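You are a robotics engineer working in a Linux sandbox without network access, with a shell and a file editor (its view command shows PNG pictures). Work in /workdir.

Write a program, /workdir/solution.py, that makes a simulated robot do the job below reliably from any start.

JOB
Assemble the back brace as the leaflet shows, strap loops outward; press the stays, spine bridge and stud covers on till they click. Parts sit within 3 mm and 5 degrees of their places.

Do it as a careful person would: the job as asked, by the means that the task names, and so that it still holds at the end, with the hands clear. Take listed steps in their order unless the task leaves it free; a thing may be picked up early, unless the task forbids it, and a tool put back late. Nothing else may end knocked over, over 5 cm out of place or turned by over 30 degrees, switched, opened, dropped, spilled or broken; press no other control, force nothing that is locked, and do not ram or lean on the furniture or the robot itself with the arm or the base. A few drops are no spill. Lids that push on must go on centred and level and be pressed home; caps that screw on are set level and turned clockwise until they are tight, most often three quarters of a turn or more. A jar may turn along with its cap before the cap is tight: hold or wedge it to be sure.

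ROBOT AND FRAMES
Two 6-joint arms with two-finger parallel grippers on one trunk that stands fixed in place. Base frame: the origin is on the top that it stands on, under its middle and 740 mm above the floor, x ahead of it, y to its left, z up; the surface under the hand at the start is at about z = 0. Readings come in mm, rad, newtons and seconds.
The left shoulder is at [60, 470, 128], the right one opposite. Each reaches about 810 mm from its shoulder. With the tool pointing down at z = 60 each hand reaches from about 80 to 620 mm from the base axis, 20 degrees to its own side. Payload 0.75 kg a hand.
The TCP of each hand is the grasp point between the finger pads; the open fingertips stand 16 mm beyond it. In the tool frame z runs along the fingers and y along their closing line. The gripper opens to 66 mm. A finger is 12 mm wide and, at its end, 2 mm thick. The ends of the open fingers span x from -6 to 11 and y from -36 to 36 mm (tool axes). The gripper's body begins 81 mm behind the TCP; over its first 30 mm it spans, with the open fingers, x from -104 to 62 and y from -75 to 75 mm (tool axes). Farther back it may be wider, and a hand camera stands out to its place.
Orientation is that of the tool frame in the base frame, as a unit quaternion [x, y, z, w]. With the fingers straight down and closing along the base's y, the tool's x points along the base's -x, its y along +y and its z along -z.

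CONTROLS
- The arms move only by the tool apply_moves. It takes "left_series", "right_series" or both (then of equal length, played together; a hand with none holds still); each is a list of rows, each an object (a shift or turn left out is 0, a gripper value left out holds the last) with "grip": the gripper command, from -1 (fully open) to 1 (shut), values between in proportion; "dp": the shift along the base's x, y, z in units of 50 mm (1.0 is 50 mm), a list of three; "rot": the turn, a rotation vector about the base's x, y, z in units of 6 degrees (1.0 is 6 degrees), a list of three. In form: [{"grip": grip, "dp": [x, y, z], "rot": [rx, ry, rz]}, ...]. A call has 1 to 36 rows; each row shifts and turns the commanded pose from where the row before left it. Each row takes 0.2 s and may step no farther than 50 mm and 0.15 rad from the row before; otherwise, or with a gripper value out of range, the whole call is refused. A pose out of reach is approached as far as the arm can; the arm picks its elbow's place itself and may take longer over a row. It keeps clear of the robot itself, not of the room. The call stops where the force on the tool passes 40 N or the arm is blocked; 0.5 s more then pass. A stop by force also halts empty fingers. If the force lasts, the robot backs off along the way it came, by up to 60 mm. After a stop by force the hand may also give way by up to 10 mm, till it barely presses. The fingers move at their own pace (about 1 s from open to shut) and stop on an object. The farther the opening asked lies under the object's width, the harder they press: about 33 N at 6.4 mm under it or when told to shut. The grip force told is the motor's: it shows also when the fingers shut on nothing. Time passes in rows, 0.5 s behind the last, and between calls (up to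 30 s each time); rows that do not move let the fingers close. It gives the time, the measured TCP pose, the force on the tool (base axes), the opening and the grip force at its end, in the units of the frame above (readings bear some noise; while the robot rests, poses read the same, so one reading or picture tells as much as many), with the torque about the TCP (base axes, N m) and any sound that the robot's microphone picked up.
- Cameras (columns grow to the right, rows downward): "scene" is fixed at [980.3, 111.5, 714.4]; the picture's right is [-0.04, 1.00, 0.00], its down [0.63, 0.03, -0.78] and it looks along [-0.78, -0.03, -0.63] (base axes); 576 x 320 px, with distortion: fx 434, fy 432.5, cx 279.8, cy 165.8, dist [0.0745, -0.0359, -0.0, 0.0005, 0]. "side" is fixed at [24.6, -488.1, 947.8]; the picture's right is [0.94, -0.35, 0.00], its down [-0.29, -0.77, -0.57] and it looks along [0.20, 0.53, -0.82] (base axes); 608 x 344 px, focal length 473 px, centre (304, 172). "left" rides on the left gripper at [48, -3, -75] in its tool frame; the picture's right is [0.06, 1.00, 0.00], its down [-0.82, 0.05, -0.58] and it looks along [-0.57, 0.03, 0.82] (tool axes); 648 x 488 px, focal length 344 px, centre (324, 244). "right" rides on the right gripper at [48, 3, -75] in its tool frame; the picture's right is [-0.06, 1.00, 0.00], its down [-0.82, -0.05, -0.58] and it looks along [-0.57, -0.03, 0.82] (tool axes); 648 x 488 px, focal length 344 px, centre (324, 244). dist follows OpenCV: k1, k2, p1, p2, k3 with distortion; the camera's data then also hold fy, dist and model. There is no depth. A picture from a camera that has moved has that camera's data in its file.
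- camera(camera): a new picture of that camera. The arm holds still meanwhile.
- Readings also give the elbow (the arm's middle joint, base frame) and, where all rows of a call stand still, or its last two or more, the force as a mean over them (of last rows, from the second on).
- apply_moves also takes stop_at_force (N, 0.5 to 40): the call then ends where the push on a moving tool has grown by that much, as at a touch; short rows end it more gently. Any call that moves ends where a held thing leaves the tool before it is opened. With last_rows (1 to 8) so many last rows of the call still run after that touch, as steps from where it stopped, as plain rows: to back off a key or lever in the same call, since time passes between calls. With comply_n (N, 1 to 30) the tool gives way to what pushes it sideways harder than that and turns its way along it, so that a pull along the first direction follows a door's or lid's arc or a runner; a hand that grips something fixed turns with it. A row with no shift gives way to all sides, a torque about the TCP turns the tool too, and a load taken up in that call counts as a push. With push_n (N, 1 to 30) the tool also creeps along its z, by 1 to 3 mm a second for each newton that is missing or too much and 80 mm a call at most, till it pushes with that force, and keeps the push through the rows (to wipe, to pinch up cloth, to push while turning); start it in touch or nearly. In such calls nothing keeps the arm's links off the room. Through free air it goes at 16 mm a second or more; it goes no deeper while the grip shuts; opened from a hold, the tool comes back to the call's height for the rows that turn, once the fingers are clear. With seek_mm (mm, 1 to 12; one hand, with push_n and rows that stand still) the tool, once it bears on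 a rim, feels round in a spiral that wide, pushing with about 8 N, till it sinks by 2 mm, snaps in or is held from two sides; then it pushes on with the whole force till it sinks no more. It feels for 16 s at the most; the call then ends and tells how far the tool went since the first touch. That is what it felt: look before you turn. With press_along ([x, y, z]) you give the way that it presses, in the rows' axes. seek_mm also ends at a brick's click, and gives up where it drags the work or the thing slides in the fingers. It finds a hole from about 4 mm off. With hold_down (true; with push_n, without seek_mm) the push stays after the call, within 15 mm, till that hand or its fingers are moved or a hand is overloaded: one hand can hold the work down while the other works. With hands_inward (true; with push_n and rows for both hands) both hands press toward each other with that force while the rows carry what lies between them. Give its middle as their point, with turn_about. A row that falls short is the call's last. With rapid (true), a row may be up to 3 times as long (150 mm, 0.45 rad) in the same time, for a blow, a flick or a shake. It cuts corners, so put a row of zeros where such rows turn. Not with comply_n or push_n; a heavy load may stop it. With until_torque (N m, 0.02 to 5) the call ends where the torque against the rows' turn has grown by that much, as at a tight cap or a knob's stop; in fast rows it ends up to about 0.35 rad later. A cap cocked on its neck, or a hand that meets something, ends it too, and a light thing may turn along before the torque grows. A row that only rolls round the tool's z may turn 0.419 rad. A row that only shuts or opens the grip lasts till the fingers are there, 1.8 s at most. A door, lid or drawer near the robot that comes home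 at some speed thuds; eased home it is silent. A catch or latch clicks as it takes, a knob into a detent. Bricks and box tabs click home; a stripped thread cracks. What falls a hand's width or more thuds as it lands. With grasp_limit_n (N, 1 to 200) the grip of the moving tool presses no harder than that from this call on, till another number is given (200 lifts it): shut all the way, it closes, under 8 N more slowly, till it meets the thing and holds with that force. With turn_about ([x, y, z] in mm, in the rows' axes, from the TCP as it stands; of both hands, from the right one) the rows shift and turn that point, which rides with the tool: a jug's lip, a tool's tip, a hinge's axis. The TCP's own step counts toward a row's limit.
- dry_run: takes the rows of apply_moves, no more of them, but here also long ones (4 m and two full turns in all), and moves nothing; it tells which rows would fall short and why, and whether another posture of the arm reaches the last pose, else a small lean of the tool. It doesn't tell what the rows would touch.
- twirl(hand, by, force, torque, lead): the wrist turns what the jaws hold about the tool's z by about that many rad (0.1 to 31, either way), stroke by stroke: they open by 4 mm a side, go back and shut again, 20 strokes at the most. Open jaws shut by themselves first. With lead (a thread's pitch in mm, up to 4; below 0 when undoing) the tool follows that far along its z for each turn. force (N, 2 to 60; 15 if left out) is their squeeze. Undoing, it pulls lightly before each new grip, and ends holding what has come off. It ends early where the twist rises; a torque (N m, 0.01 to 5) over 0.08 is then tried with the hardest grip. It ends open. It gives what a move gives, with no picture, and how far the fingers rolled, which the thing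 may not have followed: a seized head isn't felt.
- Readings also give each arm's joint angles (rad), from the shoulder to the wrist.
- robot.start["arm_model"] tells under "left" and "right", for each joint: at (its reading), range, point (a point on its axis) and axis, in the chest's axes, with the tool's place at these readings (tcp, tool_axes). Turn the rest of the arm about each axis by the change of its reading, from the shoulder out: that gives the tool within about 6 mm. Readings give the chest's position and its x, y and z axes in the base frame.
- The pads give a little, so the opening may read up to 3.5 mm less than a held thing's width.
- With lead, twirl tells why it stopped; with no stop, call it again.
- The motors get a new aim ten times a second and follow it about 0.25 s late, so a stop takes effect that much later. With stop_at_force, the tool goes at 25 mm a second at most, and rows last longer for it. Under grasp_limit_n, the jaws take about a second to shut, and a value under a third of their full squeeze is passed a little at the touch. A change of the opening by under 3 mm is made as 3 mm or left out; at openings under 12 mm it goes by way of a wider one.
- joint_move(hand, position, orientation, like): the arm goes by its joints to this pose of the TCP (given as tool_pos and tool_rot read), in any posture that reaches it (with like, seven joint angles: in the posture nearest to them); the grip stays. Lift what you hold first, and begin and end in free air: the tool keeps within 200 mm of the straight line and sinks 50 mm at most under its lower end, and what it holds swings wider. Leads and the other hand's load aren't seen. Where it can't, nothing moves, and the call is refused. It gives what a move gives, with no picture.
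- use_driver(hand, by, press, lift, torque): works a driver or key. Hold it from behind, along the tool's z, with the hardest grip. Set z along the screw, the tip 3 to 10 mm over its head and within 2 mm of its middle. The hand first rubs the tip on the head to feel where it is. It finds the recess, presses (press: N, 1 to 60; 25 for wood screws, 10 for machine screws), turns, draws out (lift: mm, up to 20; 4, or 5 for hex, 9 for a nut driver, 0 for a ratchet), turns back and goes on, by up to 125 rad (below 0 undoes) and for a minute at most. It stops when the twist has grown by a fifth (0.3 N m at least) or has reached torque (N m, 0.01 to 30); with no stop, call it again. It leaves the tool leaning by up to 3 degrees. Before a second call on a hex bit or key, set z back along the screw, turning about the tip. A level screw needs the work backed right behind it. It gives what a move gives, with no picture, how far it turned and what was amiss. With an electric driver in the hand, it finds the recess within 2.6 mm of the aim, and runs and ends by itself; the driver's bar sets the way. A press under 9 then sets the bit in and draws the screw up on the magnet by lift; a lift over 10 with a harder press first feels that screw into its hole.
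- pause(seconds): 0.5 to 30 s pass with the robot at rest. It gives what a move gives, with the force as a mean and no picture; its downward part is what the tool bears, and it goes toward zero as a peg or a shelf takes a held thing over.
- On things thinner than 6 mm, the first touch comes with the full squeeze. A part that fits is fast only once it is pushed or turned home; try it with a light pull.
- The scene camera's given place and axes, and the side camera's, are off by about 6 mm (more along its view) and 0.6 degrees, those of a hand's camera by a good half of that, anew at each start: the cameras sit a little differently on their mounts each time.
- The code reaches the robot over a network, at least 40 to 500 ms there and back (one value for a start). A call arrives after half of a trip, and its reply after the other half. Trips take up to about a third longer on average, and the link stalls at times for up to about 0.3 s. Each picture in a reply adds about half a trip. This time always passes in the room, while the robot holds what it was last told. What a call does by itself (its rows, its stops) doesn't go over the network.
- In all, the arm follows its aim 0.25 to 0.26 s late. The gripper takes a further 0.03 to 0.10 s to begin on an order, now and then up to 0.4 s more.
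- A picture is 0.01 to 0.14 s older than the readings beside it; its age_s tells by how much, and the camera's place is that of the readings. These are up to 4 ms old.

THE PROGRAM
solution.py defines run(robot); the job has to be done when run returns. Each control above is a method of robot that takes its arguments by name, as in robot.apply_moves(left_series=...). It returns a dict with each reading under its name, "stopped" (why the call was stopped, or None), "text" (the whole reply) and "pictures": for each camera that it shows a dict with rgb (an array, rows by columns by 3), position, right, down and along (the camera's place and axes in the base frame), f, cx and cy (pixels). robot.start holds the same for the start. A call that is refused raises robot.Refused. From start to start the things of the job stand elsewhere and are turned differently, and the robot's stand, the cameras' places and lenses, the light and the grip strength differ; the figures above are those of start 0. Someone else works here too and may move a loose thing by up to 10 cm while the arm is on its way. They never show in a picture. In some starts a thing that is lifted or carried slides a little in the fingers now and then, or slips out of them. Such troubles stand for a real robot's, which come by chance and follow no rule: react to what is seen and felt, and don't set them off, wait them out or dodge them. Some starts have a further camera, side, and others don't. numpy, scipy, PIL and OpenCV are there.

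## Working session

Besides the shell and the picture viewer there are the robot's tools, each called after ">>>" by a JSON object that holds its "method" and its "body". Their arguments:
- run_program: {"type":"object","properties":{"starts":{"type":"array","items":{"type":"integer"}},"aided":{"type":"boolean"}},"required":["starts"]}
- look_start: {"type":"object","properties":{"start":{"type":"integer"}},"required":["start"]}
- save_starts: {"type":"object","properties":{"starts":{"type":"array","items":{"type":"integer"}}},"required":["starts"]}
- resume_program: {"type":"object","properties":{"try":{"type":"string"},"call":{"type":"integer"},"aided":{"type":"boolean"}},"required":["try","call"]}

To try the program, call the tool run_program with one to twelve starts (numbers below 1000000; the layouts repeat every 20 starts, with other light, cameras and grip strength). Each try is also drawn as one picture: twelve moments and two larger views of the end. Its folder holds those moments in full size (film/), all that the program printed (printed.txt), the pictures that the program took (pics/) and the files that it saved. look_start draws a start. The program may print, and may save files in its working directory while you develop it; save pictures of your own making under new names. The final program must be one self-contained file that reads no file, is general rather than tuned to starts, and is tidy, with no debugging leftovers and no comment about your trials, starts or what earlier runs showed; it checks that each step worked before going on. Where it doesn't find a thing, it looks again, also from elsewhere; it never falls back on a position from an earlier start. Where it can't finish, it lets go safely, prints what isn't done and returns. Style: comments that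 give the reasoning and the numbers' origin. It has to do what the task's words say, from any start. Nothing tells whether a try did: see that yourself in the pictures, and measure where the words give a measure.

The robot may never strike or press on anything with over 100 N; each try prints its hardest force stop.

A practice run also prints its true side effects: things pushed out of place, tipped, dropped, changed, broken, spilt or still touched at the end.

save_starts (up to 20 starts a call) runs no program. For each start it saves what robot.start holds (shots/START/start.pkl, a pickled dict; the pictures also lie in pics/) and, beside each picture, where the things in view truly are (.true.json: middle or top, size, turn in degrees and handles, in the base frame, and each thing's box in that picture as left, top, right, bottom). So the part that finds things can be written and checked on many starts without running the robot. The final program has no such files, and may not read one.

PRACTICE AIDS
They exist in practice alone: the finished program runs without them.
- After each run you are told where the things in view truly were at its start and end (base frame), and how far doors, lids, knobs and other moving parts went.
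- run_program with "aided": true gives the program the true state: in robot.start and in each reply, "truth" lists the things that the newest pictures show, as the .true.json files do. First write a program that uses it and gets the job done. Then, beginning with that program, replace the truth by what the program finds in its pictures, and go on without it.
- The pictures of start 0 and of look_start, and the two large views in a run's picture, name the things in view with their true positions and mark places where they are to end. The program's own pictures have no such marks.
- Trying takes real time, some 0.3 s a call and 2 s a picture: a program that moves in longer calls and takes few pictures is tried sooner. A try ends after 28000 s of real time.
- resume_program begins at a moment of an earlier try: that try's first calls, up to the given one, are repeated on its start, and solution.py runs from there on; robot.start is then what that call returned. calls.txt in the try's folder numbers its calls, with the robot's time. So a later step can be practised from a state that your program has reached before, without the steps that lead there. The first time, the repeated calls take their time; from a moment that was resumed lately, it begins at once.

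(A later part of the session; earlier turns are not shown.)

>>> {"method": "run_program", "body": {"starts": [115,116,117,118,119,120]}}

```text
start 115: the program ran to its end; ended at 2137 s after 1170 calls; force stops 0; side effects: none; picture: runs/050_start115/film.png
truly, at the start (base frame, mm): pulley carrier middle [350.0, -229.0, 24.0], turned -67.0 degrees; lace pulley middle [164.0, -75.0, 4.0], turned -149.0 degrees; lace pulley middle [155.0, -166.0, 4.0], turned 93.0 degrees; lace pulley middle [272.0, -238.0, 13.0], turned -42.0 degrees; pulley cover middle [405.0, -315.0, 24.0], turned -90.0 degrees; pulley carrier middle [405.0, 122.0, 24.0], turned -90.0 degrees; lace pulley middle [141.0, -242.0, 4.0], turned -109.0 degrees; lace pulley middle [191.0, -207.0, 13.0], turned -27.0 degrees; lace pulley middle [119.0, -71.0, 4.0], turned 104.0 degrees; pulley cover middle [405.0, -390.0, 24.0], turned -90.0 degrees; short stay middle [405.0, 276.0, 21.0], turned -90.0 degrees; long stay middle [405.0, 320.0, 21.0], turned -90.0 degrees; long stay middle [405.0, 232.0, 21.0], turned -90.0 degrees; short stay middle [405.0, 188.0, 21.0], turned -90.0 degrees; stud cover middle [215.0, 93.0, 15.0], turned -116.0 degrees; stud cover middle [272.0, 239.0, 15.0], turned -96.0 degrees
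truly, at the end (base frame, mm): pulley carrier middle [382.0, -143.0, 20.0], turned -90.0 degrees; lace pulley middle [382.0, 45.0, 22.0], turned -167.0 degrees; lace pulley middle [351.0, 45.0, 22.0], turned 78.0 degrees; lace pulley middle [382.0, -134.0, 22.0], turned -58.0 degrees; pulley cover middle [381.0, 46.0, 25.0], turned -90.0 degrees; pulley carrier middle [382.0, 53.0, 20.0], turned 90.0 degrees; lace pulley middle [350.0, -135.0, 22.0], turned -152.0 degrees; lace pulley middle [413.0, -134.0, 22.0], turned -58.0 degrees; lace pulley middle [413.0, 45.0, 22.0], turned 148.0 degrees; pulley cover middle [382.0, -134.0, 25.0], turned -90.0 degrees; short stay middle [381.0, 4.0, 17.0], turned -90.0 degrees; long stay middle [381.0, -28.0, 17.0], turned -90.0 degrees; long stay middle [381.0, -60.0, 17.0], turned -90.0 degrees; short stay middle [381.0, -92.0, 17.0], turned 90.0 degrees; stud cover middle [321.0, -134.0, 38.0], turned -145.0 degrees; stud cover middle [321.0, 46.0, 38.0], turned -112.0 degrees
Trouble in step 2: the long stay does not sit at its place.
The brace is assembled.

start 116: the program ran to its end; ended at 1799 s after 1127 calls; force stops 0; side effects: none; picture: runs/050_start116/film.png
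truly, at the start (base frame, mm): pulley carrier middle [363.0, -225.0, 23.0], turned -93.0 degrees; lace pulley middle [198.0, -199.0, 13.0], turned 107.0 degrees; lace pulley middle [138.0, -42.0, 4.0], turned -117.0 degrees; lace pulley middle [175.0, -118.0, 8.0], turned 12.0 degrees; pulley cover middle [450.0, -314.0, 16.0], turned -77.0 degrees; pulley carrier middle [405.0, 122.0, 24.0], turned -90.0 degrees; lace pulley middle [216.0, -338.0, 13.0], turned -4.0 degrees; lace pulley middle [148.0, -302.0, 4.0], turned -69.0 degrees; lace pulley middle [124.0, -227.0, 4.0], turned 178.0 degrees; pulley cover middle [405.0, -390.0, 24.0], turned -90.0 degrees; short stay middle [405.0, 276.0, 21.0], turned -90.0 degrees; long stay middle [405.0, 320.0, 21.0], turned -90.0 degrees; long stay middle [405.0, 232.0, 21.0], turned -90.0 degrees; short stay middle [405.0, 188.0, 21.0], turned -90.0 degrees; stud cover middle [157.0, 206.0, 6.0], turned -172.0 degrees; stud cover middle [218.0, 273.0, 15.0], turned -117.0 degrees
truly, at the end (base frame, mm): pulley carrier middle [381.0, -144.0, 20.0], turned -90.0 degrees; lace pulley middle [350.0, 44.0, 22.0], turned 92.0 degrees; lace pulley middle [412.0, 44.0, 22.0], turned -88.0 degrees; lace pulley middle [381.0, 44.0, 22.0], turned 87.0 degrees; pulley cover middle [380.0, 45.0, 25.0], turned 90.0 degrees; pulley carrier middle [381.0, 52.0, 20.0], turned 90.0 degrees; lace pulley middle [350.0, -136.0, 22.0], turned -15.0 degrees; lace pulley middle [381.0, -136.0, 22.0], turned -100.0 degrees; lace pulley middle [412.0, -136.0, 22.0], turned 133.0 degrees; pulley cover middle [381.0, -135.0, 25.0], turned -90.0 degrees; short stay middle [381.0, 3.0, 17.0], turned -90.0 degrees; long stay middle [381.0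, -29.0, 17.0], turned -90.0 degrees; long stay middle [381.0, -61.0, 17.0], turned -90.0 degrees; short stay middle [381.0, -93.0, 17.0], turned 90.0 degrees; stud cover middle [321.0, -136.0, 38.0], turned -113.0 degrees; stud cover middle [321.0, 44.0, 38.0], turned -132.0 degrees
Trouble in step 4: the short stay did not click.
The brace is assembled.

start 117: the program ran to its end; ended at 1456 s after 988 calls; force stops 0; side effects: none; picture: runs/050_start117/film.png
truly, at the start (base frame, mm): pulley carrier middle [405.0, -228.0, 24.0], turned -90.0 degrees; lace pulley middle [230.0, -195.0, 13.0], turned 176.0 degrees; lace pulley middle [74.0, 8.0, 4.0], turned -20.0 degrees; lace pulley middle [240.0, -258.0, 13.0], turned 92.0 degrees; pulley cover middle [405.0, -315.0, 24.0], turned -90.0 degrees; pulley carrier middle [405.0, 122.0, 24.0], turned -90.0 degrees; lace pulley middle [214.0, -135.0, 13.0], turned 130.0 degrees; lace pulley middle [168.0, -27.0, 4.0], turned 67.0 degrees; lace pulley middle [60.0, -94.0, 4.0], turned 113.0 degrees; pulley cover middle [355.0, -392.0, 16.0], turned 95.0 degrees; short stay middle [405.0, 276.0, 21.0], turned -90.0 degrees; long stay middle [405.0, 320.0, 21.0], turned -90.0 degrees; long stay middle [405.0, 232.0, 21.0], turned -90.0 degrees; short stay middle [405.0, 188.0, 21.0], turned -90.0 degrees; stud cover middle [192.0, 97.0, 15.0], turned 129.0 degrees; stud cover middle [41.0, 123.0, 6.0], turned 123.0 degrees
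truly, at the end (base frame, mm): pulley carrier middle [380.0, -142.0, 20.0], turned -90.0 degrees; lace pulley middle [380.0, -134.0, 22.0], turned 146.0 degrees; lace pulley middle [412.0, 45.0, 22.0], turned -171.0 degrees; lace pulley middle [349.0, -134.0, 22.0], turned 76.0 degrees; pulley cover middle [381.0, 45.0, 25.0], turned -90.0 degrees; pulley carrier middle [381.0, 54.0, 20.0], turned 90.0 degrees; lace pulley middle [411.0, -135.0, 22.0], turned 100.0 degrees; lace pulley middle [381.0, 46.0, 22.0], turned 32.0 degrees; lace pulley middle [349.0, 46.0, 22.0], turned 82.0 degrees; pulley cover middle [380.0, -135.0, 25.0], turned 90.0 degrees; short stay middle [381.0, 3.0, 17.0], turned -90.0 degrees; long stay middle [381.0, -29.0, 17.0], turned -90.0 degrees; long stay middle [381.0, -61.0, 17.0], turned -90.0 degrees; short stay middle [381.0, -93.0, 17.0], turned 90.0 degrees; stud cover middle [321.0, -134.0, 38.0], turned 100.0 degrees; stud cover middle [441.0, -135.0, 38.0], turned 3.0 degrees
Trouble in step 18: the stud cover lies otherwise than it seemed to.
The brace is assembled.

start 118: the program ran to its end; ended at 2069 s after 1184 calls; force stops 0; side effects: none; picture: runs/050_start118/film.png
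truly, at the start (base frame, mm): pulley carrier middle [318.0, -165.0, 22.0], turned 86.0 degrees; lace pulley middle [244.0, -92.0, 13.0], turned -120.0 degrees; lace pulley middle [142.0, -22.0, 4.0], turned -66.0 degrees; lace pulley middle [147.0, -284.0, 4.0], turned -62.0 degrees; pulley cover middle [405.0, -265.0, 24.0], turned -90.0 degrees; pulley carrier middle [405.0, 172.0, 24.0], turned -90.0 degrees; lace pulley middle [181.0, -138.0, 10.0], turned 169.0 degrees; lace pulley middle [181.0, -208.0, 11.0], turned 147.0 degrees; lace pulley middle [137.0, 22.0, 4.0], turned -63.0 degrees; pulley cover middle [405.0, -340.0, 24.0], turned -90.0 degrees; short stay middle [405.0, 326.0, 21.0], turned -90.0 degrees; long stay middle [405.0, 370.0, 21.0], turned -90.0 degrees; long stay middle [405.0, 282.0, 21.0], turned -90.0 degrees; short stay middle [405.0, 238.0, 21.0], turned -90.0 degrees; stud cover middle [246.0, 170.0, 15.0], turned 160.0 degrees; stud cover middle [164.0, 211.0, 6.0], turned -29.0 degrees
truly, at the end (base frame, mm): pulley carrier middle [382.0, -93.0, 20.0], turned -90.0 degrees; lace pulley middle [349.0, 94.0, 22.0], turned -61.0 degrees; lace pulley middle [380.0, 95.0, 22.0], turned -26.0 degrees; pulley cover middle [381.0, 95.0, 25.0], turned 90.0 degrees; pulley carrier middle [380.0, 102.0, 20.0], turned 90.0 degrees; lace pulley middle [413.0, -84.0, 22.0], turned 68.0 degrees; lace pulley middle [381.0, -84.0, 22.0], turned 49.0 degrees; lace pulley middle [411.0, 94.0, 22.0], turned -19.0 degrees; pulley cover middle [381.0, -85.0, 25.0], turned -90.0 degrees; short stay middle [381.0, 53.0, 17.0], turned -90.0 degrees; long stay middle [381.0, 21.0, 17.0], turned -90.0 degrees; long stay middle [381.0, -11.0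, 17.0], turned -90.0 degrees; short stay middle [381.0, -43.0, 17.0], turned -90.0 degrees; stud cover middle [321.0, -85.0, 38.0], turned -171.0 degrees; stud cover middle [441.0, -85.0, 38.0], turned -136.0 degrees; stud cover middle [321.0, 95.0, 38.0], turned -168.0 degrees
Trouble in step 4: the short stay is not seen at its place.
Trouble in step 4: the short stay is not seen at its place.
Trouble in step 13: the pulley is not between the fingers.
The brace is assembled.

start 119: the program ran to its end; ended at 1379 s after 967 calls; force stops 0; side effects: none; picture: runs/050_start119/film.png
truly, at the start (base frame, mm): pulley carrier middle [405.0, -128.0, 24.0], turned -90.0 degrees; lace pulley middle [250.0, -235.0, 13.0], turned 80.0 degrees; lace pulley middle [156.0, 27.0, 4.0], turned -168.0 degrees; lace pulley middle [148.0, -136.0, 4.0], turned 139.0 degrees; pulley cover middle [367.0, -220.0, 16.0], turned -86.0 degrees; pulley carrier middle [405.0, 222.0, 24.0], turned -90.0 degrees; lace pulley middle [150.0, 107.0, 4.0], turned 115.0 degrees; lace pulley middle [173.0, -233.0, 4.0], turned 103.0 degrees; lace pulley middle [155.0, -44.0, 4.0], turned 38.0 degrees; pulley cover middle [405.0, -290.0, 24.0], turned -90.0 degrees; short stay middle [405.0, 376.0, 21.0], turned -90.0 degrees; long stay middle [405.0, 420.0, 21.0], turned -90.0 degrees; long stay middle [405.0, 332.0, 21.0], turned -90.0 degrees; short stay middle [405.0, 288.0, 21.0], turned -90.0 degrees; stud cover middle [263.0, 396.0, 15.0], turned -150.0 degrees; stud cover middle [195.0, 266.0, 15.0], turned -90.0 degrees
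truly, at the end (base frame, mm): pulley carrier middle [381.0, -42.0, 20.0], turned -90.0 degrees; lace pulley middle [350.0, -34.0, 22.0], turned 65.0 degrees; lace pulley middle [381.0, 146.0, 22.0], turned -123.0 degrees; lace pulley middle [413.0, -34.0, 22.0], turned 108.0 degrees; pulley cover middle [381.0, 146.0, 25.0], turned 90.0 degrees; pulley carrier middle [381.0, 154.0, 20.0], turned 90.0 degrees; lace pulley middle [412.0, 146.0, 22.0], turned 159.0 degrees; lace pulley middle [350.0, 146.0, 22.0], turned 83.0 degrees; pulley cover middle [380.0, -35.0, 25.0], turned -90.0 degrees; short stay middle [381.0, 103.0, 17.0], turned -90.0 degrees; long stay middle [381.0, 71.0, 17.0], turned -90.0 degrees; long stay middle [381.0, 39.0, 17.0], turned -90.0 degrees; short stay middle [381.0, 7.0, 17.0], turned -90.0 degrees; stud cover middle [441.0, 145.0, 38.0], turned 179.0 degrees; stud cover middle [441.0, -35.0, 38.0], turned -150.0 degrees; stud cover middle [321.0, -35.0, 38.0], turned 113.0 degrees
The brace is assembled.

start 120: the program ran to its end; ended at 1866 s after 1042 calls; force stops 0; side effects: none; picture: runs/050_start120/film.png
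truly, at the start (base frame, mm): pulley carrier middle [405.0, -128.0, 24.0], turned -90.0 degrees; lace pulley middle [171.0, 56.0, 4.0], turned 90.0 degrees; lace pulley middle [262.0, -242.0, 13.0], turned -96.0 degrees; lace pulley middle [116.0, -140.0, 4.0], turned -172.0 degrees; pulley cover middle [405.0, -215.0, 24.0], turned -90.0 degrees; pulley carrier middle [405.0, 222.0, 24.0], turned -90.0 degrees; lace pulley middle [190.0, -180.0, 13.0], turned 22.0 degrees; lace pulley middle [207.0, -47.0, 13.0], turned 158.0 degrees; lace pulley middle [123.0, -76.0, 4.0], turned -83.0 degrees; pulley cover middle [287.0, -298.0, 20.0], turned -103.0 degrees; short stay middle [405.0, 376.0, 21.0], turned -90.0 degrees; long stay middle [405.0, 420.0, 21.0], turned -90.0 degrees; long stay middle [405.0, 332.0, 21.0], turned -90.0 degrees; short stay middle [405.0, 288.0, 21.0], turned -90.0 degrees; stud cover middle [153.0, 215.0, 6.0], turned 79.0 degrees; stud cover middle [291.0, 339.0, 15.0], turned -84.0 degrees
truly, at the end (base frame, mm): pulley carrier middle [381.0, -44.0, 20.0], turned -90.0 degrees; lace pulley middle [411.0, 144.0, 22.0], turned 60.0 degrees; lace pulley middle [350.0, -36.0, 22.0], turned -108.0 degrees; lace pulley middle [412.0, -36.0, 22.0], turned 129.0 degrees; pulley cover middle [380.0, 144.0, 25.0], turned 90.0 degrees; pulley carrier middle [381.0, 152.0, 20.0], turned 90.0 degrees; lace pulley middle [380.0, -36.0, 22.0], turned 2.0 degrees; lace pulley middle [380.0, 144.0, 22.0], turned -174.0 degrees; lace pulley middle [350.0, 143.0, 22.0], turned -24.0 degrees; pulley cover middle [380.0, -36.0, 25.0], turned -90.0 degrees; short stay middle [381.0, 102.0, 17.0], turned -90.0 degrees; long stay middle [381.0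, 70.0, 17.0], turned -90.0 degrees; long stay middle [381.0, 38.0, 17.0], turned -90.0 degrees; short stay middle [381.0, 6.0, 17.0], turned -90.0 degrees; stud cover middle [321.0, -36.0, 38.0], turned 124.0 degrees; stud cover middle [441.0, 144.0, 38.0], turned -98.0 degrees
Trouble in step 15: the pulley cover is no longer where it was.
The brace is assembled.
```

```bash
cd /workdir && cat dev/ends.py; python dev/ends.py 050; ls runs/050_start118 runs/050_start118/film
```

```text
import sys,glob,cv2,numpy as np
ims=[]
for d in sorted(glob.glob(f'/workdir/runs/{sys.argv[1]}_start*')):
    im=cv2.imread(d+'/film.png'); c=im[620:980,:640].copy(); cv2.putText(c,d.split('_')[-1],(5,350),0,.7,(0,0,255),2); ims.append(c)
while len(ims)%3: ims.append(np.zeros_like(ims[0]))
cv2.imwrite('/tmp/m.png',np.vstack([np.hstack(ims[i:i+3]) for i in range(0,len(ims),3)]))
runs/050_start118:
calls.txt
film
film.png
pics
printed.txt
solution.py

runs/050_start118/film:
00_0s.png
01_55s.png
02_111s.png
03_197s.png
04_313s.png
05_479s.png
06_734s.png
07_955s.png
08_1174s.png
09_1373s.png
10_1692s.png
11_2069s.png
```

View /tmp/m.png

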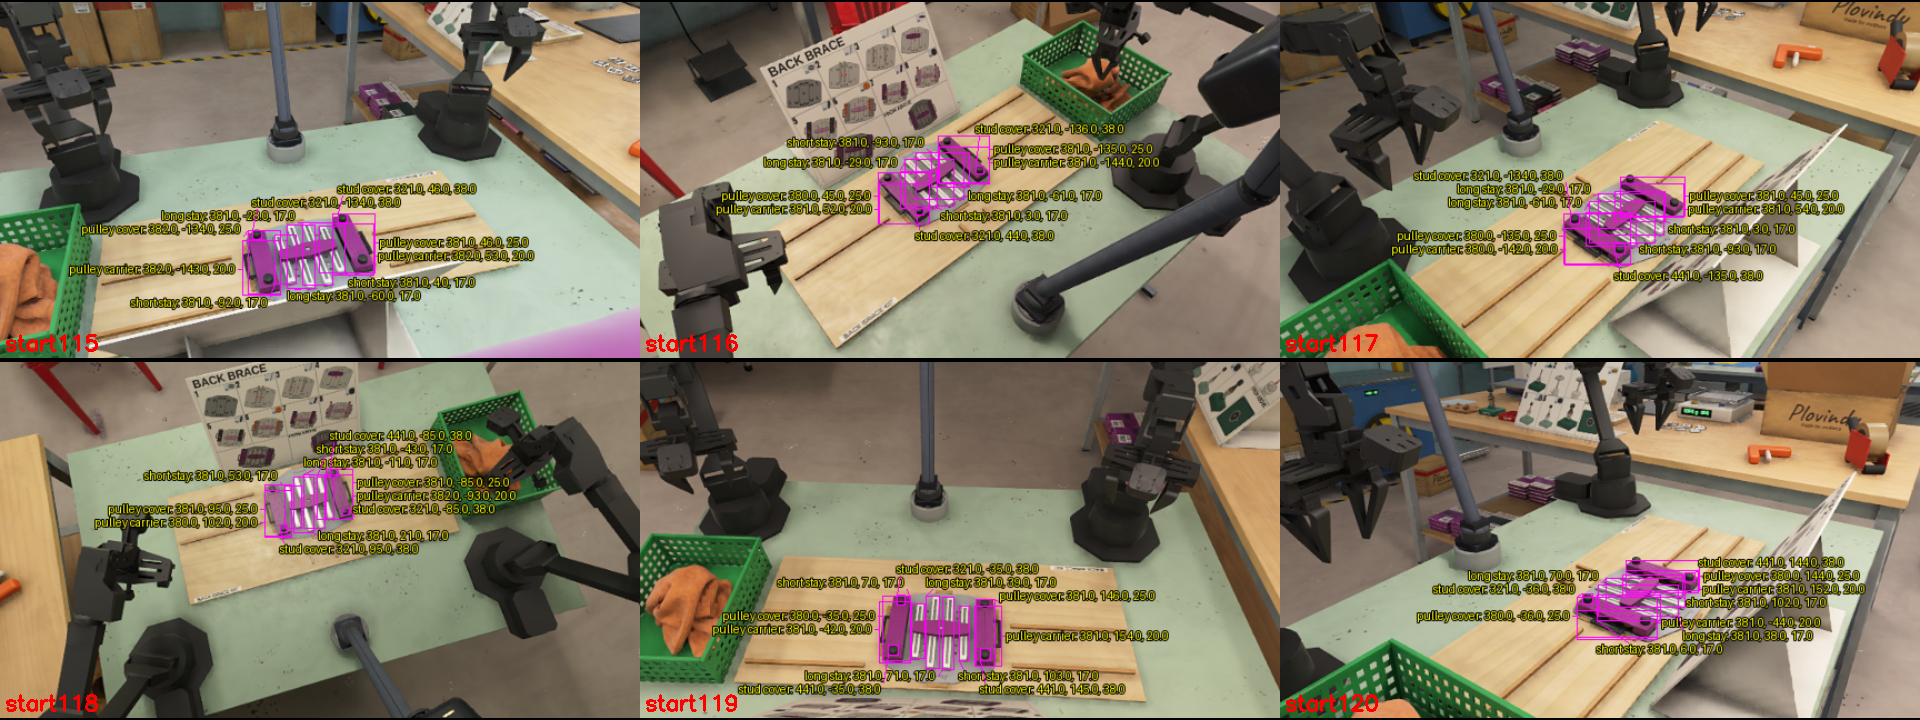

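```bash
cd /workdir && cat runs/050_start118/printed.txt; grep -n -i -E "click|thud|crack" runs/050_start118/calls.txt | head -50; head -5 runs/050_start118/calls.txt; ls runs/050_start118/pics | wc -l; ls runs/050_start118/pics | tail -30
```

```text
Trouble in step 4: the short stay is not seen at its place.
Trouble in step 4: the short stay is not seen at its place.
Trouble in step 13: the pulley is not between the fingers.
The brace is assembled.
1 1.1 s joint_move
2 2.2 s joint_move
3 5.4 s apply_moves
4 8.5 s apply_moves
5 12.2 s apply_moves
278
872_right.json
872_right.png
874_right.json
874_right.png
876_right.json
876_right.png
879_left.json
879_left.png
881_left.json
881_left.png
883_left.json
883_left.png
886_left.json
886_left.png
888_left.json
888_left.png
893_right.json
893_right.png
912_right.json
912_right.png
929_left.json
929_left.png
941_left.json
941_left.png
962_left.json
962_left.png
968_right.json
968_right.png
981_right.json
981_right.png
```

```bash
cd /workdir && cat src/j_job.py
```

```text
# ----------------------------------------------------------------------------------------------
# The job.
# ----------------------------------------------------------------------------------------------

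ORIGIN = np.eye(4)
TRIES = 12  # for each step
CARRYING = 14.0  # mm a row; a part that falls out at this pace does not roll far
# Where to aim on the next try if a part has come down on top of its guide.  The guides take in
# misses of about 1.3 mm, and the arm's scatter alone makes a second try at the middle worthwhile.
RETRIES = 1.2 * np.array([(0, 0), (0, 0), (1, 0), (-1, 0), (0, 1), (0, -1), (2, 0), (-2, 0), (0, 0)])


class Job:
    """What is known of the work, and the steps that get it done."""

    def __init__(self, robot):
        self.robot = robot  #DEBUG
        self.arms = [Arm(robot, hand) for hand in ("left", "right")]
        self.random = np.random.default_rng(1)
        self.ground = stamped(np.zeros(MAP_CELLS, np.float32), [(JIG, ORIGIN), (PANEL, ORIGIN)])
        self.tall = np.zeros(MAP_CELLS, np.float32)
        self.panel = ORIGIN  # it has up to a millimetre of play in its jig
        self.loose, self.fitted = [], {}  # fitted: the part for each finished step's number
        self.suspects = []  # spots at which a part was thought to be but could not be taken
        self.busy = self.arms[0]  # the arm that need not be parked

    # What is where.

    def parts(self, but=None):
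        return [part for part in self.loose + list(self.fitted.values()) if part is not but]

    def undone(self):
        return [number for number in range(len(STEPS)) if number not in self.fitted]

    def bodies(self, but=None):
        return [(PANEL, self.panel)] + [part.body for part in self.parts(but)]

    def room(self, but=None, daring=False):
        """Daring takes 2 mm off all sides of the low things, which a finger can slide down along."""
        heights = stamped(self.ground, [part.body for part in self.parts(but)])
        return Room(np.maximum(cv2.erode(heights, np.ones((5, 5))) if daring else heights, self.tall))

    def look(self, arm):
        view = arm.look()
        self.debug_view(view)  #DEBUG
        return view

    # Getting about.

    def park(self, arm):
        """High over the arm's own end of the table, out of the other one's way."""
        tool = arm.base @ pose((230, arm.side * 400, 260), leaning(-arm.side * 20 * DEG))
        arm.follow([arm.solve(tool)], opening=FULL_OPENING)

    def use(self, arm):
        """Only one hand is over the work at a time."""
        if self.busy is not arm:
            self.withdraw(self.busy)
            self.park(self.busy)
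        self.busy = arm

    def off_mast(self, arm, T):
        """T, moved ahead till the hand can turn all round without meeting the mast."""
        x, y, _ = apply(inv(arm.stand()), T[:3, 3])
        return pose(X * max(np.sqrt(max(190 ** 2 - y ** 2, 0)) - x, 0)) @ T

    def rise(self, arm, height):
        """The first 20 mm are straight up, out of whatever is round the fingers."""
        now = arm.tool()
        if apply(now, TIP)[2] < height - 3:
            first = arm.straight(arm.overhead(now, min(height, apply(now, TIP)[2] + 20)), pitch=7)
            arm.follow(first + [arm.solve(arm.overhead(now, height), first[-1])], rest=0, shift=20.0)

    def withdraw(self, arm):
        """Up and away from the mast: from there the hand can go anywhere."""
        self.rise(arm, 150)
        clear = arm.overhead(self.off_mast(arm, arm.tool()), 150)
        if np.linalg.norm(gap(clear, arm.tool())[:2]) > 5:
            arm.slide(clear, rest=0)

    def travel(self, arm, goal, load=np.zeros((0, 3)), opening=None):
        """Takes the hand to the goal on the lowest level on which the way is free, so that a part
        that slips out has not far to fall.  The load is points of that part, in the tool frame."""
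        self.use(arm)
        room, now = self.room(), arm.tool()
        points = np.vstack([hand_at(max(arm.opening, opening or 0)), load])
        last = arm.solve(goal)
        for height, detour in itertools.product((55, 80, 125, 150, 180, 220), (False, True)):
            up, over = (arm.overhead(T, height) for T in (now, goal))
            path = [arm.solve(up, arm.joints), arm.solve(over, last)]
            if detour:
                path[1:1] = [arm.solve(arm.overhead(self.off_mast(arm, T), height), near)
                             for T, near in zip((up, over), path)]
            stations = [arm.tool(joints) for a, b in zip(path, path[1:])
                        for joints in np.linspace(a, b, int(np.abs(b - a).max() / 0.02) + 2)]
            # The way has to be as clear as its ends are.
            ends = min(room.margin(apply(T, points), above=10) for T in (up, over))
            within = all(arm.chain.within(joints, 0.03) for joints in path[1:-1])
            if ends and within and all(room.margin(apply(T, points), above=10) >= ends for T in stations):
                break
        self.debug_say(arm, f"travel {height} {detour}") if height > 55 or detour else None  #DEBUG
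        self.rise(arm, height)
        lower = gap(over, goal)[2] > 2
        arm.follow(path[1:], opening=opening, rest=1 if lower else 2, shift=CARRYING if len(load) else ROW_SHIFT)
        if arm.astray:
            arm.take_aim()
            arm.follow(path[-1:], rest=2)
        if lower:
            arm.slide(goal, rest=2)

    # Calibrating and surveying.

    def sight_panel(self, view):
        """Lets the arm learn from a view, if it shows enough of the panel."""
        fit, camera = view.arm.sight(view)
        if fit.seen > 50 and fit.support > 0.7:
            view.arm.learn(view, fit, camera)

    def telling_view(self, arm, like):
        """Of 60 poses from which the camera sees the panel, the one that tells most about the arm."""
        options = []
        for _ in range(5000):
            yaw, pitch, roll = self.random.uniform((-170, -20, -25), (60, 35, 25))
            x, y, distance = self.random.uniform((-50, -20, 160), (30, 80, 260))
            axes = leaning(arm.side * yaw * DEG, pitch * DEG) @ rot(X * roll * DEG)
            # The middle of the strip that the fingers leave free lies 14 degrees off the tool's axis.
            eye = np.array([x, arm.side * y, PANEL_TOP]) - axes @ unit([-0.25, 0, 1]) * distance
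            tool = pose(eye - axes @ arm.finger_mount[:3, 3], axes)
            if tool[2, 3] > 95 and -190 < tool[0, 3] < 20 and arm.reaches(tool):
                joints = arm.solve(tool)
                camera, rates = arm.camera(joints)
                pixels = Edges(like, PANEL, ORIGIN, camera=camera).rates(camera[:3, 3])[:, :6]
                information = pixels.T @ pixels
                information = np.linalg.solve(np.eye(6) + information @ arm.UNEXPLAINED, information)
                gain = np.linalg.slogdet(np.eye(6) + information @ rates @ arm.covariance @ rates.T)[1]
                options.append((gain * (len(pixels) > 150), joints))
            if len(options) == 60:
                break
        return max(options, key=lambda option: option[0])[1]

    def calibrate(self, arm):
        """Finds the panel, and learns the arm's errors from six more views of it."""
        self.use(arm)
        for x, y, yaw in ((340, 100, 55), (300, 170, 90), (340, 170, 20), (240, 100, 40), (320, 300, 90)):
            tool = arm.base @ pose((x, arm.side * y, 215), leaning(-arm.side * yaw * DEG, 5 * DEG))
            arm.follow([arm.solve(tool)], rest=2)
            view = self.look(arm)
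            found = find_panel(view)
            if found:
                break
        else:
            raise Trouble("the panel is not to be seen")
        panel = view.camera @ inv(found[1])
        arm.base = inv(level(*panel[:2, 3], 0, yaw_of(panel))) @ arm.base
        arm.learn(view, *found)
        for _ in range(6):
            arm.follow([self.telling_view(arm, view)], rest=2)
            view = self.look(arm)
            self.sight_panel(view)

    def sweep(self, arm, variation=np.zeros(2)):
        """Five views that cover the arm's half of the table; each shows a strip 145 mm wide."""
        self.use(arm)
        self.withdraw(arm)
        views = []
        for y, z, pitch in ((110, 205, 8), (190, 235, 0), (300, 235, 0), (410, 235, 0), (520, 235, 0)):
            spot = np.array([295, y, z]) + np.r_[variation, 0]
            tool = arm.base @ pose(spot * [1, arm.side, 1], leaning(-arm.side * 90 * DEG, pitch * DEG))
            arm.follow([arm.solve(tool)], opening=FULL_OPENING, rest=2)
            views.append(self.look(arm))
            self.debug_mark(survey=True)  #DEBUG
        return views

    def take_stock(self, views):
        """Finds everything afresh, beginning where it was last seen or was meant to go."""
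        shoulders, basket = [arm.chain.shoulder for arm in self.arms], find_basket(views)
        self.tall = tall_things(self.arms[0].stand(), shoulders, basket)
        views = [past(view, basket) for view in views]

        def refit(part, *sigmas):
            spot = part.pose[:3, 3]
            others = around(self.parts(part), spot)
            return Fit(nearest(views, spot), part.kind.shape, part.pose, doubt(part.pose, sigmas), others)

        def missed(part):
            """Whether a fitted part that no catch holds is not seen, although nothing covers it."""
            under = any(other.top > part.top + 3 and covered(part.pose[:3, 3], other) for other in self.fitted.values())
            return not (part.kind.clicks or under or refit(part, 0.7, 0.7, 0.3, 0.3, 0.3, 0.5).good)

        doubted = [number for number, part in self.fitted.items() if missed(part)]
        wanted = [STEPS[number][0] for number in self.undone() + doubted]
        search = Search(views, wanted, list(self.fitted.values()), self.suspects)
        for part in self.loose:
            search.offer(part.kind, refit(part, 2, 2, 0.2, 0.2, 0.2, 2))
        for kind, place in (STEPS[number] for number in self.undone()[:1]):
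            search.offer(kind, refit(Part(kind, self.panel @ place), 4, 1.5, kind.entry / 4, 1, 2, 1.5))
        self.loose = search.found
        # The tall things have bright rims, and no part's middle comes nearer to them than half its width.
        barred = cv2.dilate(self.tall, np.ones((13, 13))) > 8
        search.comb(stamped(self.ground, self.bodies()[1:]), barred)
        # A fitted part may merely lie in shadow.  It has come off only if one too many lies about.
        for number in doubted:
            kind = STEPS[number][0]
            needed = sum(STEPS[other][0] is kind for other in self.undone())
            if sum(part.kind.upright is kind for part in self.loose) > needed:
                del self.fitted[number]
        self.debug_stock()  #DEBUG

    def survey(self, views=()):
        """Looks the table over, and again from farther out and in for as long as a part is missing."""
        for ahead in (0, 80, -60):
            if ahead or not views:
                variation = self.random.uniform((-20, 0), (20, 50)) + [ahead, 0]
                arms = sorted(self.arms, key=lambda arm: arm is not self.busy)
                views = [*views] + [view for arm in arms for view in self.sweep(arm, variation)]
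            self.take_stock(views)
            if len(self.loose) == len(self.undone()):
                break

    # Taking a part.

    def approach(self, arm, part, tool, opening):
        """Hovers over a part and looks at it, since it may have been moved.  The tool's pose is given
        for where the part was last seen, and returned for where it is now."""
        hover = arm.hover(tool)
        wide = self.room().margin(apply(hover, hand_at(FULL_OPENING)), above=10) == Room.MARGINS[-1]
        self.travel(arm, hover, opening=FULL_OPENING if wide else opening)
        view, others = self.look(arm), self.bodies(part)
        ground = stamped(self.ground, others[1:])
        # One view alone could take a shadow's edge for the part's, so the old pose has the first say,
        # and one far from it counts only if it fits clearly.
        fits = []
        for reach in (0.8, 2.5, 7):
            fits.append(fit_stance([view], part.kind, *part.pose[:2, 3], yaw_of(part.pose), ground, others,
                                   shift=reach, turn=min(reach * 0.75, 4), before=part.pose))
            if fits[-1][1].quality > 0.8:
                break
        else:
            fits.pop()
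        kind, fit = fits[-1]
        self.debug_fit("lying", part.pose, fit, view)  #DEBUG
        if not fit.good:
            self.suspects.append(part.pose[:3, 3])
            raise Trouble(f"the {part.kind.name} is no longer where it was")
        if kind is not part.kind or kind.turns and abs(gap(fit.pose, part.pose)[5]) > 15 * DEG:
            part.kind, part.pose = kind, fit.pose
            raise Trouble(f"the {kind.name} lies otherwise than it seemed to")
        seek_strip(view, part, fit.pose)
        seen = kind.spun_like(fit.pose, part.pose)
        tool, part.pose = seen @ inv(part.pose) @ tool, seen
        if arm.stretch(raised(tool, RUN_IN)) > WRIST_REACH + 6:
            raise Trouble(f"the {part.kind.name} has got out of reach")
        self.travel(arm, raised(tool, RUN_IN), opening=opening)
        return tool

    def check_width(self, arm, grip, part):
        if not -4 < arm.opening - grip.width < 1:  # the pads give by up to 3.5 mm
            raise Trouble(f"the {part.kind.name} is not between the fingers")

    def pick(self, part, transfer):
        """Returns the part's pose in the tool frame."""
        arm, grip = transfer.arm, transfer.grip
        opening = grip.opening + (5 if transfer.margin == Room.MARGINS[-1] else 0)
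        part.pose = transfer.start
        target = self.approach(arm, part, transfer.start @ grip.tool, opening)
        for _ in range(3):  # a joint may stick on the way down and take the fingers aside
            miss = arm.settle(target)
            self.debug_say(arm, "down", miss)  #DEBUG
            if np.hypot(*miss[:2]) < 2 or miss[2] < -3:
                break
        if np.abs(miss).max() > 3:
            raise Trouble(f"the fingers met something on the way down to the {part.kind.name}")
        arm.jaws(0)
        self.debug_say(arm, "shut")  #DEBUG
        if arm.opening < 2:
            self.suspects.append(part.pose[:3, 3])
        self.check_width(arm, grip, part)
        # Shutting brings the part into the middle between the pads, and square with them.
        off = gap(inv(arm.tool()) @ target @ inv(grip.tool), inv(grip.tool))
        return nudged(inv(grip.tool), off * [1, 0, 1, 0, 1, 0])

    def drag(self, part, room):
        """Draws a part into the open under the fingertips."""
        found = plan_drag(self.arms, part, room)
        if not found:
            self.suspects.append(part.pose[:3, 3])
            raise Trouble(f"the fingers cannot get at the {part.kind.name}")
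        (arm, touch, alike), shift = found
        self.debug_say(arm, f"drag {touch.label} {shift}")  #DEBUG
        target = self.approach(arm, part, alike @ touch.tool, touch.opening)
        arm.jaws(touch.opening)
        arm.lower(raised(target, -1), touch.toe)
        start, joints = arm.tool(), arm.joints
        # The soft arm trails its command as it drags, so the command may go well past the end.
        for share in np.arange(0, 1.7, 5 / np.linalg.norm(shift)):
            joints = arm.solve(pose(shift * share) @ start, joints)
            arm.push(joints, 8)
            went = gap(arm.tool(), start)[:3] * [1, 1, 0]
            self.debug_say(arm, "dragged", went)  #DEBUG
            if went @ shift > shift @ shift:
                break
        arm.relax()
        part.pose = pose(went) @ part.pose
        self.approach(arm, part, pose(went) @ target, touch.opening)

    # Putting it on.

    def see_held(self, view, part, held):
        """The part's pose in the tool frame.  The pads fix it sideways; between them it may have slid
        or swung.  Of a stay just one end shows, which is too little to follow a large slide by; such
        a stay misses its pocket and is picked up anew."""
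        tool = view.arm.tool(view.joints)
        sigmas = (0.7, 0.15, 0.6, 0.4, 1, 0.3) if part.kind.tint == WHITE else (3, 0.25, 3, 0.7, 5, 0.6)
        lever = shifting(tool[:3, 3], (tool @ held)[:3, 3])
        fit = Fit([view], part.kind.shape, tool @ held, lever @ doubt(tool, sigmas, apply(tool, TIP)) @ lever.T)
        self.debug_fit("held", tool @ held, fit, view)  #DEBUG
        held = inv(tool) @ fit.pose if fit.good else held
        seek_strip(view, part, tool @ held)
        if part.plain:
            part.kind = part.kind.flipped
            raise Trouble(f"the {part.kind.name} shows its underside")
        return held

    def see_place(self, view, kind, place, held):
        """How what carries a place is shifted: the carrier under a pulley, else the panel."""
        play = doubt(self.panel, (0.8, 0.8, 0.2, 0.05, 0.05, 0.3))
        fit = Fit([view], PANEL, self.panel, play, self.bodies()[1:] + [held])
        self.debug_fit("panel", self.panel, fit, view, False)  #DEBUG
        if fit.seen > 30 and fit.support > 0.7:
            self.panel = level(*fit.pose[:2, 3], 0, yaw_of(fit.pose))
        if kind is not PULLEY:
            return self.panel
        number = next(n for n, (other, T) in enumerate(STEPS) if other is CARRIER and T[1, 3] == place[1, 3])
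        carrier, seat = self.fitted[number], self.panel @ STEPS[number][1]
        play = doubt(seat, (0.6, 0.6, 0.2, 0.2, 0.1, 0.5))
        fit = Fit([view], CARRIER.shape, seat, play, self.bodies(carrier) + [held])
        self.debug_fit("carrier", seat, fit, view, False)  #DEBUG
        carrier.pose = level(*fit.pose[:2, 3], seat[2, 3], yaw_of(fit.pose)) if fit.good else seat
        return carrier.pose @ inv(STEPS[number][1])

    def let_go(self, arm, grip):
        arm.relax()
        arm.jaws(grip.opening)
        self.rise(arm, HOVER)

    def lay_over(self, arm, kind, T):
        """Takes the top of a standing part along an arc to the ground, bearing on it lightly so that
        its foot stays where it is and it turns between the pads."""
        start, joints = arm.tool(), arm.joints
        for share in np.linspace(0, 1, 13):
            joints = arm.solve(pose(swing(kind, T, share)) @ start, joints)
            arm.push(joints, 5)
            self.debug_say(arm, "swung", arm.miss(pose(swing(kind, T, share)) @ start, TIP))  #DEBUG

    def put(self, part, transfer, held, final):
        """Lowers the part onto its guide, or onto a free spot, and lets go of it there."""
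        arm, grip, kind = transfer.arm, transfer.grip, part.kind
        entry, end = kind.entry if final else 0, transfer.end
        self.travel(arm, raised(end @ inv(held), entry + RUN_IN), apply(held, kind.shape.hull))
        self.forget_clicks()
        for retry in RETRIES if final else RETRIES[:2]:
            self.check_width(arm, grip, part)
            if not kind.turned:  # at so large a lean there is no room to make up for a swing in the fingers
                view = self.look(arm)
                held = self.see_held(view, part, held)
            if final:
                end = self.see_place(view, kind, transfer.end, (kind.shape, arm.tool() @ held)) @ transfer.end
            along = 2.5 if kind.tint == WHITE else 1  # a stay's pocket takes in more that way, and it is seen less well
            target = end @ pose((retry[0] * along, retry[1], 0)) @ inv(held)
            if arm.stretch(raised(target, entry + RUN_IN)) > WRIST_REACH + 6 or tilt_of(held @ grip.tool) > 15 * DEG:
                raise Trouble(f"the {kind.name} has slid too far in the fingers")
            # The fingertips stop short of the ground if the part sits higher in them than planned.
            stop = max(grip.drop + (apply(grip.tool, grip.toe) - apply(inv(held), grip.toe))[2], 0) if grip.drop else 0
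            height = arm.lower(target, held[:3, 3], entry, stop)
            self.debug_say(arm, f"lowered {height:.1f}")  #DEBUG
            if height < max(min(entry / 2, 5), stop + 3):
                if kind is kind.upright.flipped and tilt_of(end) > 60 * DEG:
                    self.lay_over(arm, kind, end)
                part.pose = end
                return self.let_go(arm, grip)
            arm.slide(raised(target, entry + RUN_IN), rest=2, shift=12.0)
        raise Trouble(f"the {kind.name} would not go on")

    def carry(self, part, transfer, final):
        """A part that is still in the hand when something goes wrong is laid back where it was."""
        arm, grip = transfer.arm, transfer.grip
        held = self.pick(part, transfer)
        self.loose.remove(part)
        try:
            self.put(part, transfer, held, final)
        except Trouble:
            if 3 < arm.opening < grip.opening - 2:
                self.travel(arm, raised(part.pose @ inv(held), RUN_IN), apply(held, part.kind.shape.hull))
                arm.lower(part.pose @ inv(held), stop=grip.drop and 1)
                self.let_go(arm, grip)
            raise
        finally:
            self.loose.append(part)

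    def inspect(self, arm, part):
        """Looks closely at a part that should be at its place, and returns it as it is seen."""
        arm.jaws(FULL_OPENING)
        view = self.look(arm)
        fit = Fit([view], part.kind.shape, part.pose, doubt(part.pose, (1, 1, 1.5, 1, 1, 0.7)), self.bodies(part))
        self.debug_fit("seated", part.pose, fit, view)  #DEBUG
        # The long white and purple parts have plain edges all round, so a poor fit means that they lie
        # otherwise; the edges of the others are lost here and there in shadows.
        if not (fit.quality > 0.75 if part.kind.tint in (WHITE, PURPLE) else fit.good):
            raise Trouble(f"the {part.kind.name} is not seen at its place")
        seek_strip(view, part, fit.pose)
        return Part(part.kind, fit.pose)

    def seated(self, part, place):
        """Whether the part is down on its guides, which then hold it well within the 3 mm and 5 degrees.
        One that has yet to click stands a little proud."""
        if part.kind.turned:
            return False
        beside, above = part.kind.misfit(part.pose, self.panel @ place)
        # A stay rides on its pocket's wall when it is 2.5 mm out; what is on a pin cannot be so far out.
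        return beside < (2.5 if part.kind.tint == WHITE else 3.5) and above < (5 if part.kind.clicks else 3.5)

    def touch_for(self, part, tries):
        found = plan_touch(self.arms, part, self.room(), self.varied(touches_for(part.kind), tries))
        if not found:
            raise Trouble(f"the fingers cannot get on top of the {part.kind.name}")
        return found

    def press_home(self, part, tries):
        """Presses on the part's top, harder each time, till it clicks."""
        arm, touch, alike = self.touch_for(part, tries)
        target = raised(alike @ touch.tool, -1)
        self.travel(arm, raised(target, RUN_IN + 6), opening=touch.opening)
        arm.jaws(touch.opening)
        height = arm.lower(target, touch.toe, 3, -3)
        self.debug_say(arm, f"touch {arm.hand} {touch.label} {height:.1f}")  #DEBUG
        # Before it clicks a part stands up to 2 mm proud; a stay with one end beside its pocket, 2.7.
        if -2.4 < height < 2.2 + tries / 2 and not self.clicked():
            # The robot breaks off at 40 N, but a quarter of a second late; that is kept for a stiff part.
            arm.press([12, 16, 20, 24, 27, 30, 32, 34, 34, 35, 35] + [48] * (tries > 0 and not part.plain))
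        self.debug_say(arm, "pushed", arm.miss(target, touch.toe))  #DEBUG
        arm.relax()
        self.rise(arm, HOVER)
        if not self.clicked() and part.plain:
            part.kind = part.kind.flipped
            raise Trouble(f"the {part.kind.name} did not click, and shows its underside")
        if not self.clicked():
            raise Trouble(f"the {part.kind.name} did not click")

    def forget_clicks(self):
        for arm in self.arms:
            arm.clicks = 0

    def clicked(self):
        return any(arm.clicks for arm in self.arms)

    def varied(self, grips, tries):
        """What went wrong once is tried in another way."""
        for grip in grips:
            grip.cost += self.random.uniform(0, 2 * tries)
        return grips

    def choose(self, kind, place):
        """A part that already lies at the place goes first, then one that has fallen onto the panel
        and is in the way.  Else parts from the left go to the places on the left, which come first."""
        def claim(part):
            distance = np.linalg.norm(gap(part.pose, place)[:2])
            return -min(distance, 15), (np.abs(part.pose[:2, 3]) < 130).all(), part.pose[1, 3]

        parts = [part for part in self.loose if part.kind.upright is kind]
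        if not parts:
            raise Trouble(f"no {kind.name} is to be seen")
        return max(parts, key=claim)

    def fit_part(self, number, tries):
        """Brings a part to that step's place, by as many transfers as it takes, and presses it home."""
        kind, place = STEPS[number]
        part = self.choose(kind, place)
        for arm in self.arms:
            arm.take_aim()
        if self.seated(part, place):  # so says the survey, from afar
            arm, touch, alike = self.touch_for(part, tries)
            self.travel(arm, arm.hover(alike @ touch.tool))
            part.pose = self.inspect(arm, part).pose
        for _ in range(8):
            if self.seated(part, place):
                break
            room = self.room(part, daring=tries > 3)
            transfer, final = plan(self.arms, part, place, room, self.varied(grips_for(part.kind), tries))
            self.debug_plan(number, part, transfer, final)  #DEBUG
            if transfer is None:
                self.drag(part, room)
            elif final and part.kind.turned:
                self.carry(part, transfer, False)
                part.kind, part.pose = part.kind.turned, part.pose @ inv(part.kind.release)
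            else:
                self.carry(part, transfer, final)
                if final and not self.seated(self.inspect(transfer.arm, part), place):
                    raise Trouble(f"the {kind.name} does not sit at its place")
        else:
            raise Trouble(f"the {kind.name} could not be brought to its place")
        if kind.clicks:
            part.pose = self.panel @ place
            if not self.clicked():  # a soft catch takes as the part is set down
                self.press_home(part, tries)
            self.forget_clicks()
        self.loose.remove(part)
        self.fitted[number] = part

    def begin(self):
        """Calibrates both arms and finds the parts."""
        for arm in self.arms:
            self.park(arm)
        views = []
        for arm in self.arms:
            self.calibrate(arm)
            for view in self.sweep(arm):
                self.sight_panel(view)
                views.append(view)
        for view in views:
            view.camera = view.arm.camera(view.joints)[0]
        self.survey(views)

    def step(self, number, tries):
        """Does that step, and first any before it that turn out to have come undone."""
        # The covers will hide the pulleys, so all is looked over once more before they go on.
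        if tries or STEPS[number][0] is COVER and STEPS[number - 1][0] is PULLEY:
            self.survey()
        while number not in self.fitted:
            self.fit_part(self.undone()[0], tries)

    def persist(self, task, attempt):
        """Makes attempts, each told how many went before it, till one gets through."""
        for tries in range(TRIES):
            try:
                if tries:
                    self.free_hand()
                return attempt(tries)
            except (Trouble, ValueError) as trouble:  # the latter if a pose cannot be worked out
                print(f"Trouble in {task}: {trouble}.")
        raise Trouble(f"{task} failed {TRIES} times")

    def free_hand(self):
        """Lets go and gets into free air.  What the arm has learnt of its joints may be to blame, too."""
        arm = self.busy
        arm.relax()
        arm.jaws(min(arm.opening + RELEASE, FULL_OPENING))
        self.rise(arm, HOVER)
        arm.start_afresh()

    def finish(self):
        """Lets go, takes the hand clear of the work and tells what is left to do."""
        for move in (self.free_hand, lambda: self.withdraw(self.busy), lambda: self.park(self.busy)):
            with contextlib.suppress(Trouble, ValueError):
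                move()
        left = [f"{STEPS[number][0].name} (step {number + 1})" for number in self.undone()]
        print("Not fitted: " + ", ".join(left) + "." if left else "The brace is assembled.")


def run(robot):
    job = Job(robot)
    try:
        job.persist("the first look", lambda tries: job.begin())
        for number in range(len(STEPS)):
            job.persist(f"step {number + 1}", functools.partial(job.step, number))
    except Trouble as trouble:
        print(f"Giving up: {trouble}.")
    finally:
        job.finish()
```

```bash
cd /workdir && ls runs/050_start118/pics/*.png | xargs -n1 basename | sort -n | tr '\n' ' '; cat mont.py
```

```text
000_left.png 000_right.png 000_scene.png 000_side.png 008_left.png 011_left.png 014_left.png 016_left.png 019_left.png 022_left.png 025_left.png 029_left.png 031_left.png 034_left.png 036_left.png 039_left.png 043_right.png 046_right.png 049_right.png 052_right.png 054_right.png 057_right.png 059_right.png 063_right.png 065_right.png 068_right.png 070_right.png 072_right.png 079_left.png 093_left.png 112_left.png 139_left.png 154_left.png 170_left.png 204_left.png 218_left.png 237_left.png 263_left.png 277_left.png 295_left.png 302_left.png 304_left.png 306_left.png 308_left.png 310_left.png 313_right.png 315_right.png 318_right.png 320_right.png 322_right.png 327_right.png 329_right.png 348_right.png 366_right.png 372_right.png 374_right.png 377_right.png 379_right.png 381_right.png 384_left.png 386_left.png 388_left.png 390_left.png 392_left.png 398_right.png 411_right.png 425_right.png 443_right.png 472_left.png 484_left.png 499_left.png 517_left.png 540_left.png 552_left.png 577_left.png 584_right.png 596_right.png 621_right.png 627_left.png 639_left.png 656_left.png 660_left.png 672_left.png 688_left.png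 692_left.png 704_left.png 720_left.png 727_right.png 740_right.png 757_right.png 761_right.png 773_right.png 789_right.png 793_right.png 810_right.png 812_right.png 814_right.png 816_right.png 818_right.png 821_left.png 823_left.png 825_left.png 827_left.png 829_left.png 834_right.png 847_right.png 865_right.png 868_right.png 870_right.png 872_right.png 874_right.png 876_right.png 879_left.png 881_left.png 883_left.png 886_left.png 888_left.png 893_right.png 912_right.png 929_left.png 941_left.png 962_left.png 968_right.png 981_right.png 1000_right.png 1006_left.png 1018_left.png 1035_left.png 1059_left.png 1071_left.png 1088_left.png 1112_left.png 1125_left.png 1142_right.png 1154_right.png 1170_right.png 1194_left.png 1207_left.png 1223_left.png import sys, cv2, numpy as np
# usage: mont.py out cols scale rot files...
out,cols,scale,rot=sys.argv[1],int(sys.argv[2]),float(sys.argv[3]),int(sys.argv[4])
ims=[]
for f in sys.argv[5:]:
    im=cv2.imread(f)
    if rot: im=im[::-1,::-1].copy()
    im=cv2.resize(im,None,fx=scale,fy=scale,interpolation=cv2.INTER_CUBIC if scale>1 else cv2.INTER_AREA)
    cv2.putText(im,f.split('/')[-1][:-4],(4,14),0,0.5,(0,255,255),1)
    ims.append(im)
H=max(i.shape[0] for i in ims);W=max(i.shape[1] for i in ims)
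ims=[np.pad(i,((0,H-i.shape[0]),(0,W-i.shape[1]),(0,0))) for i in ims]
while len(ims)%cols: ims.append(np.zeros_like(ims[0]))
cv2.imwrite(out,np.vstack([np.hstack(ims[r:r+cols]) for r in range(0,len(ims),cols)]))
```

```bash
cd /workdir && P=runs/050_start118/pics; python mont.py /tmp/m.png 3 1 1 $P/295_left.png $P/327_right.png $P/329_right.png $P/366_right.png $P/398_right.png $P/425_right.png $P/865_right.png $P/868_right.png $P/1000_right.png
```

```text
(no output)
```

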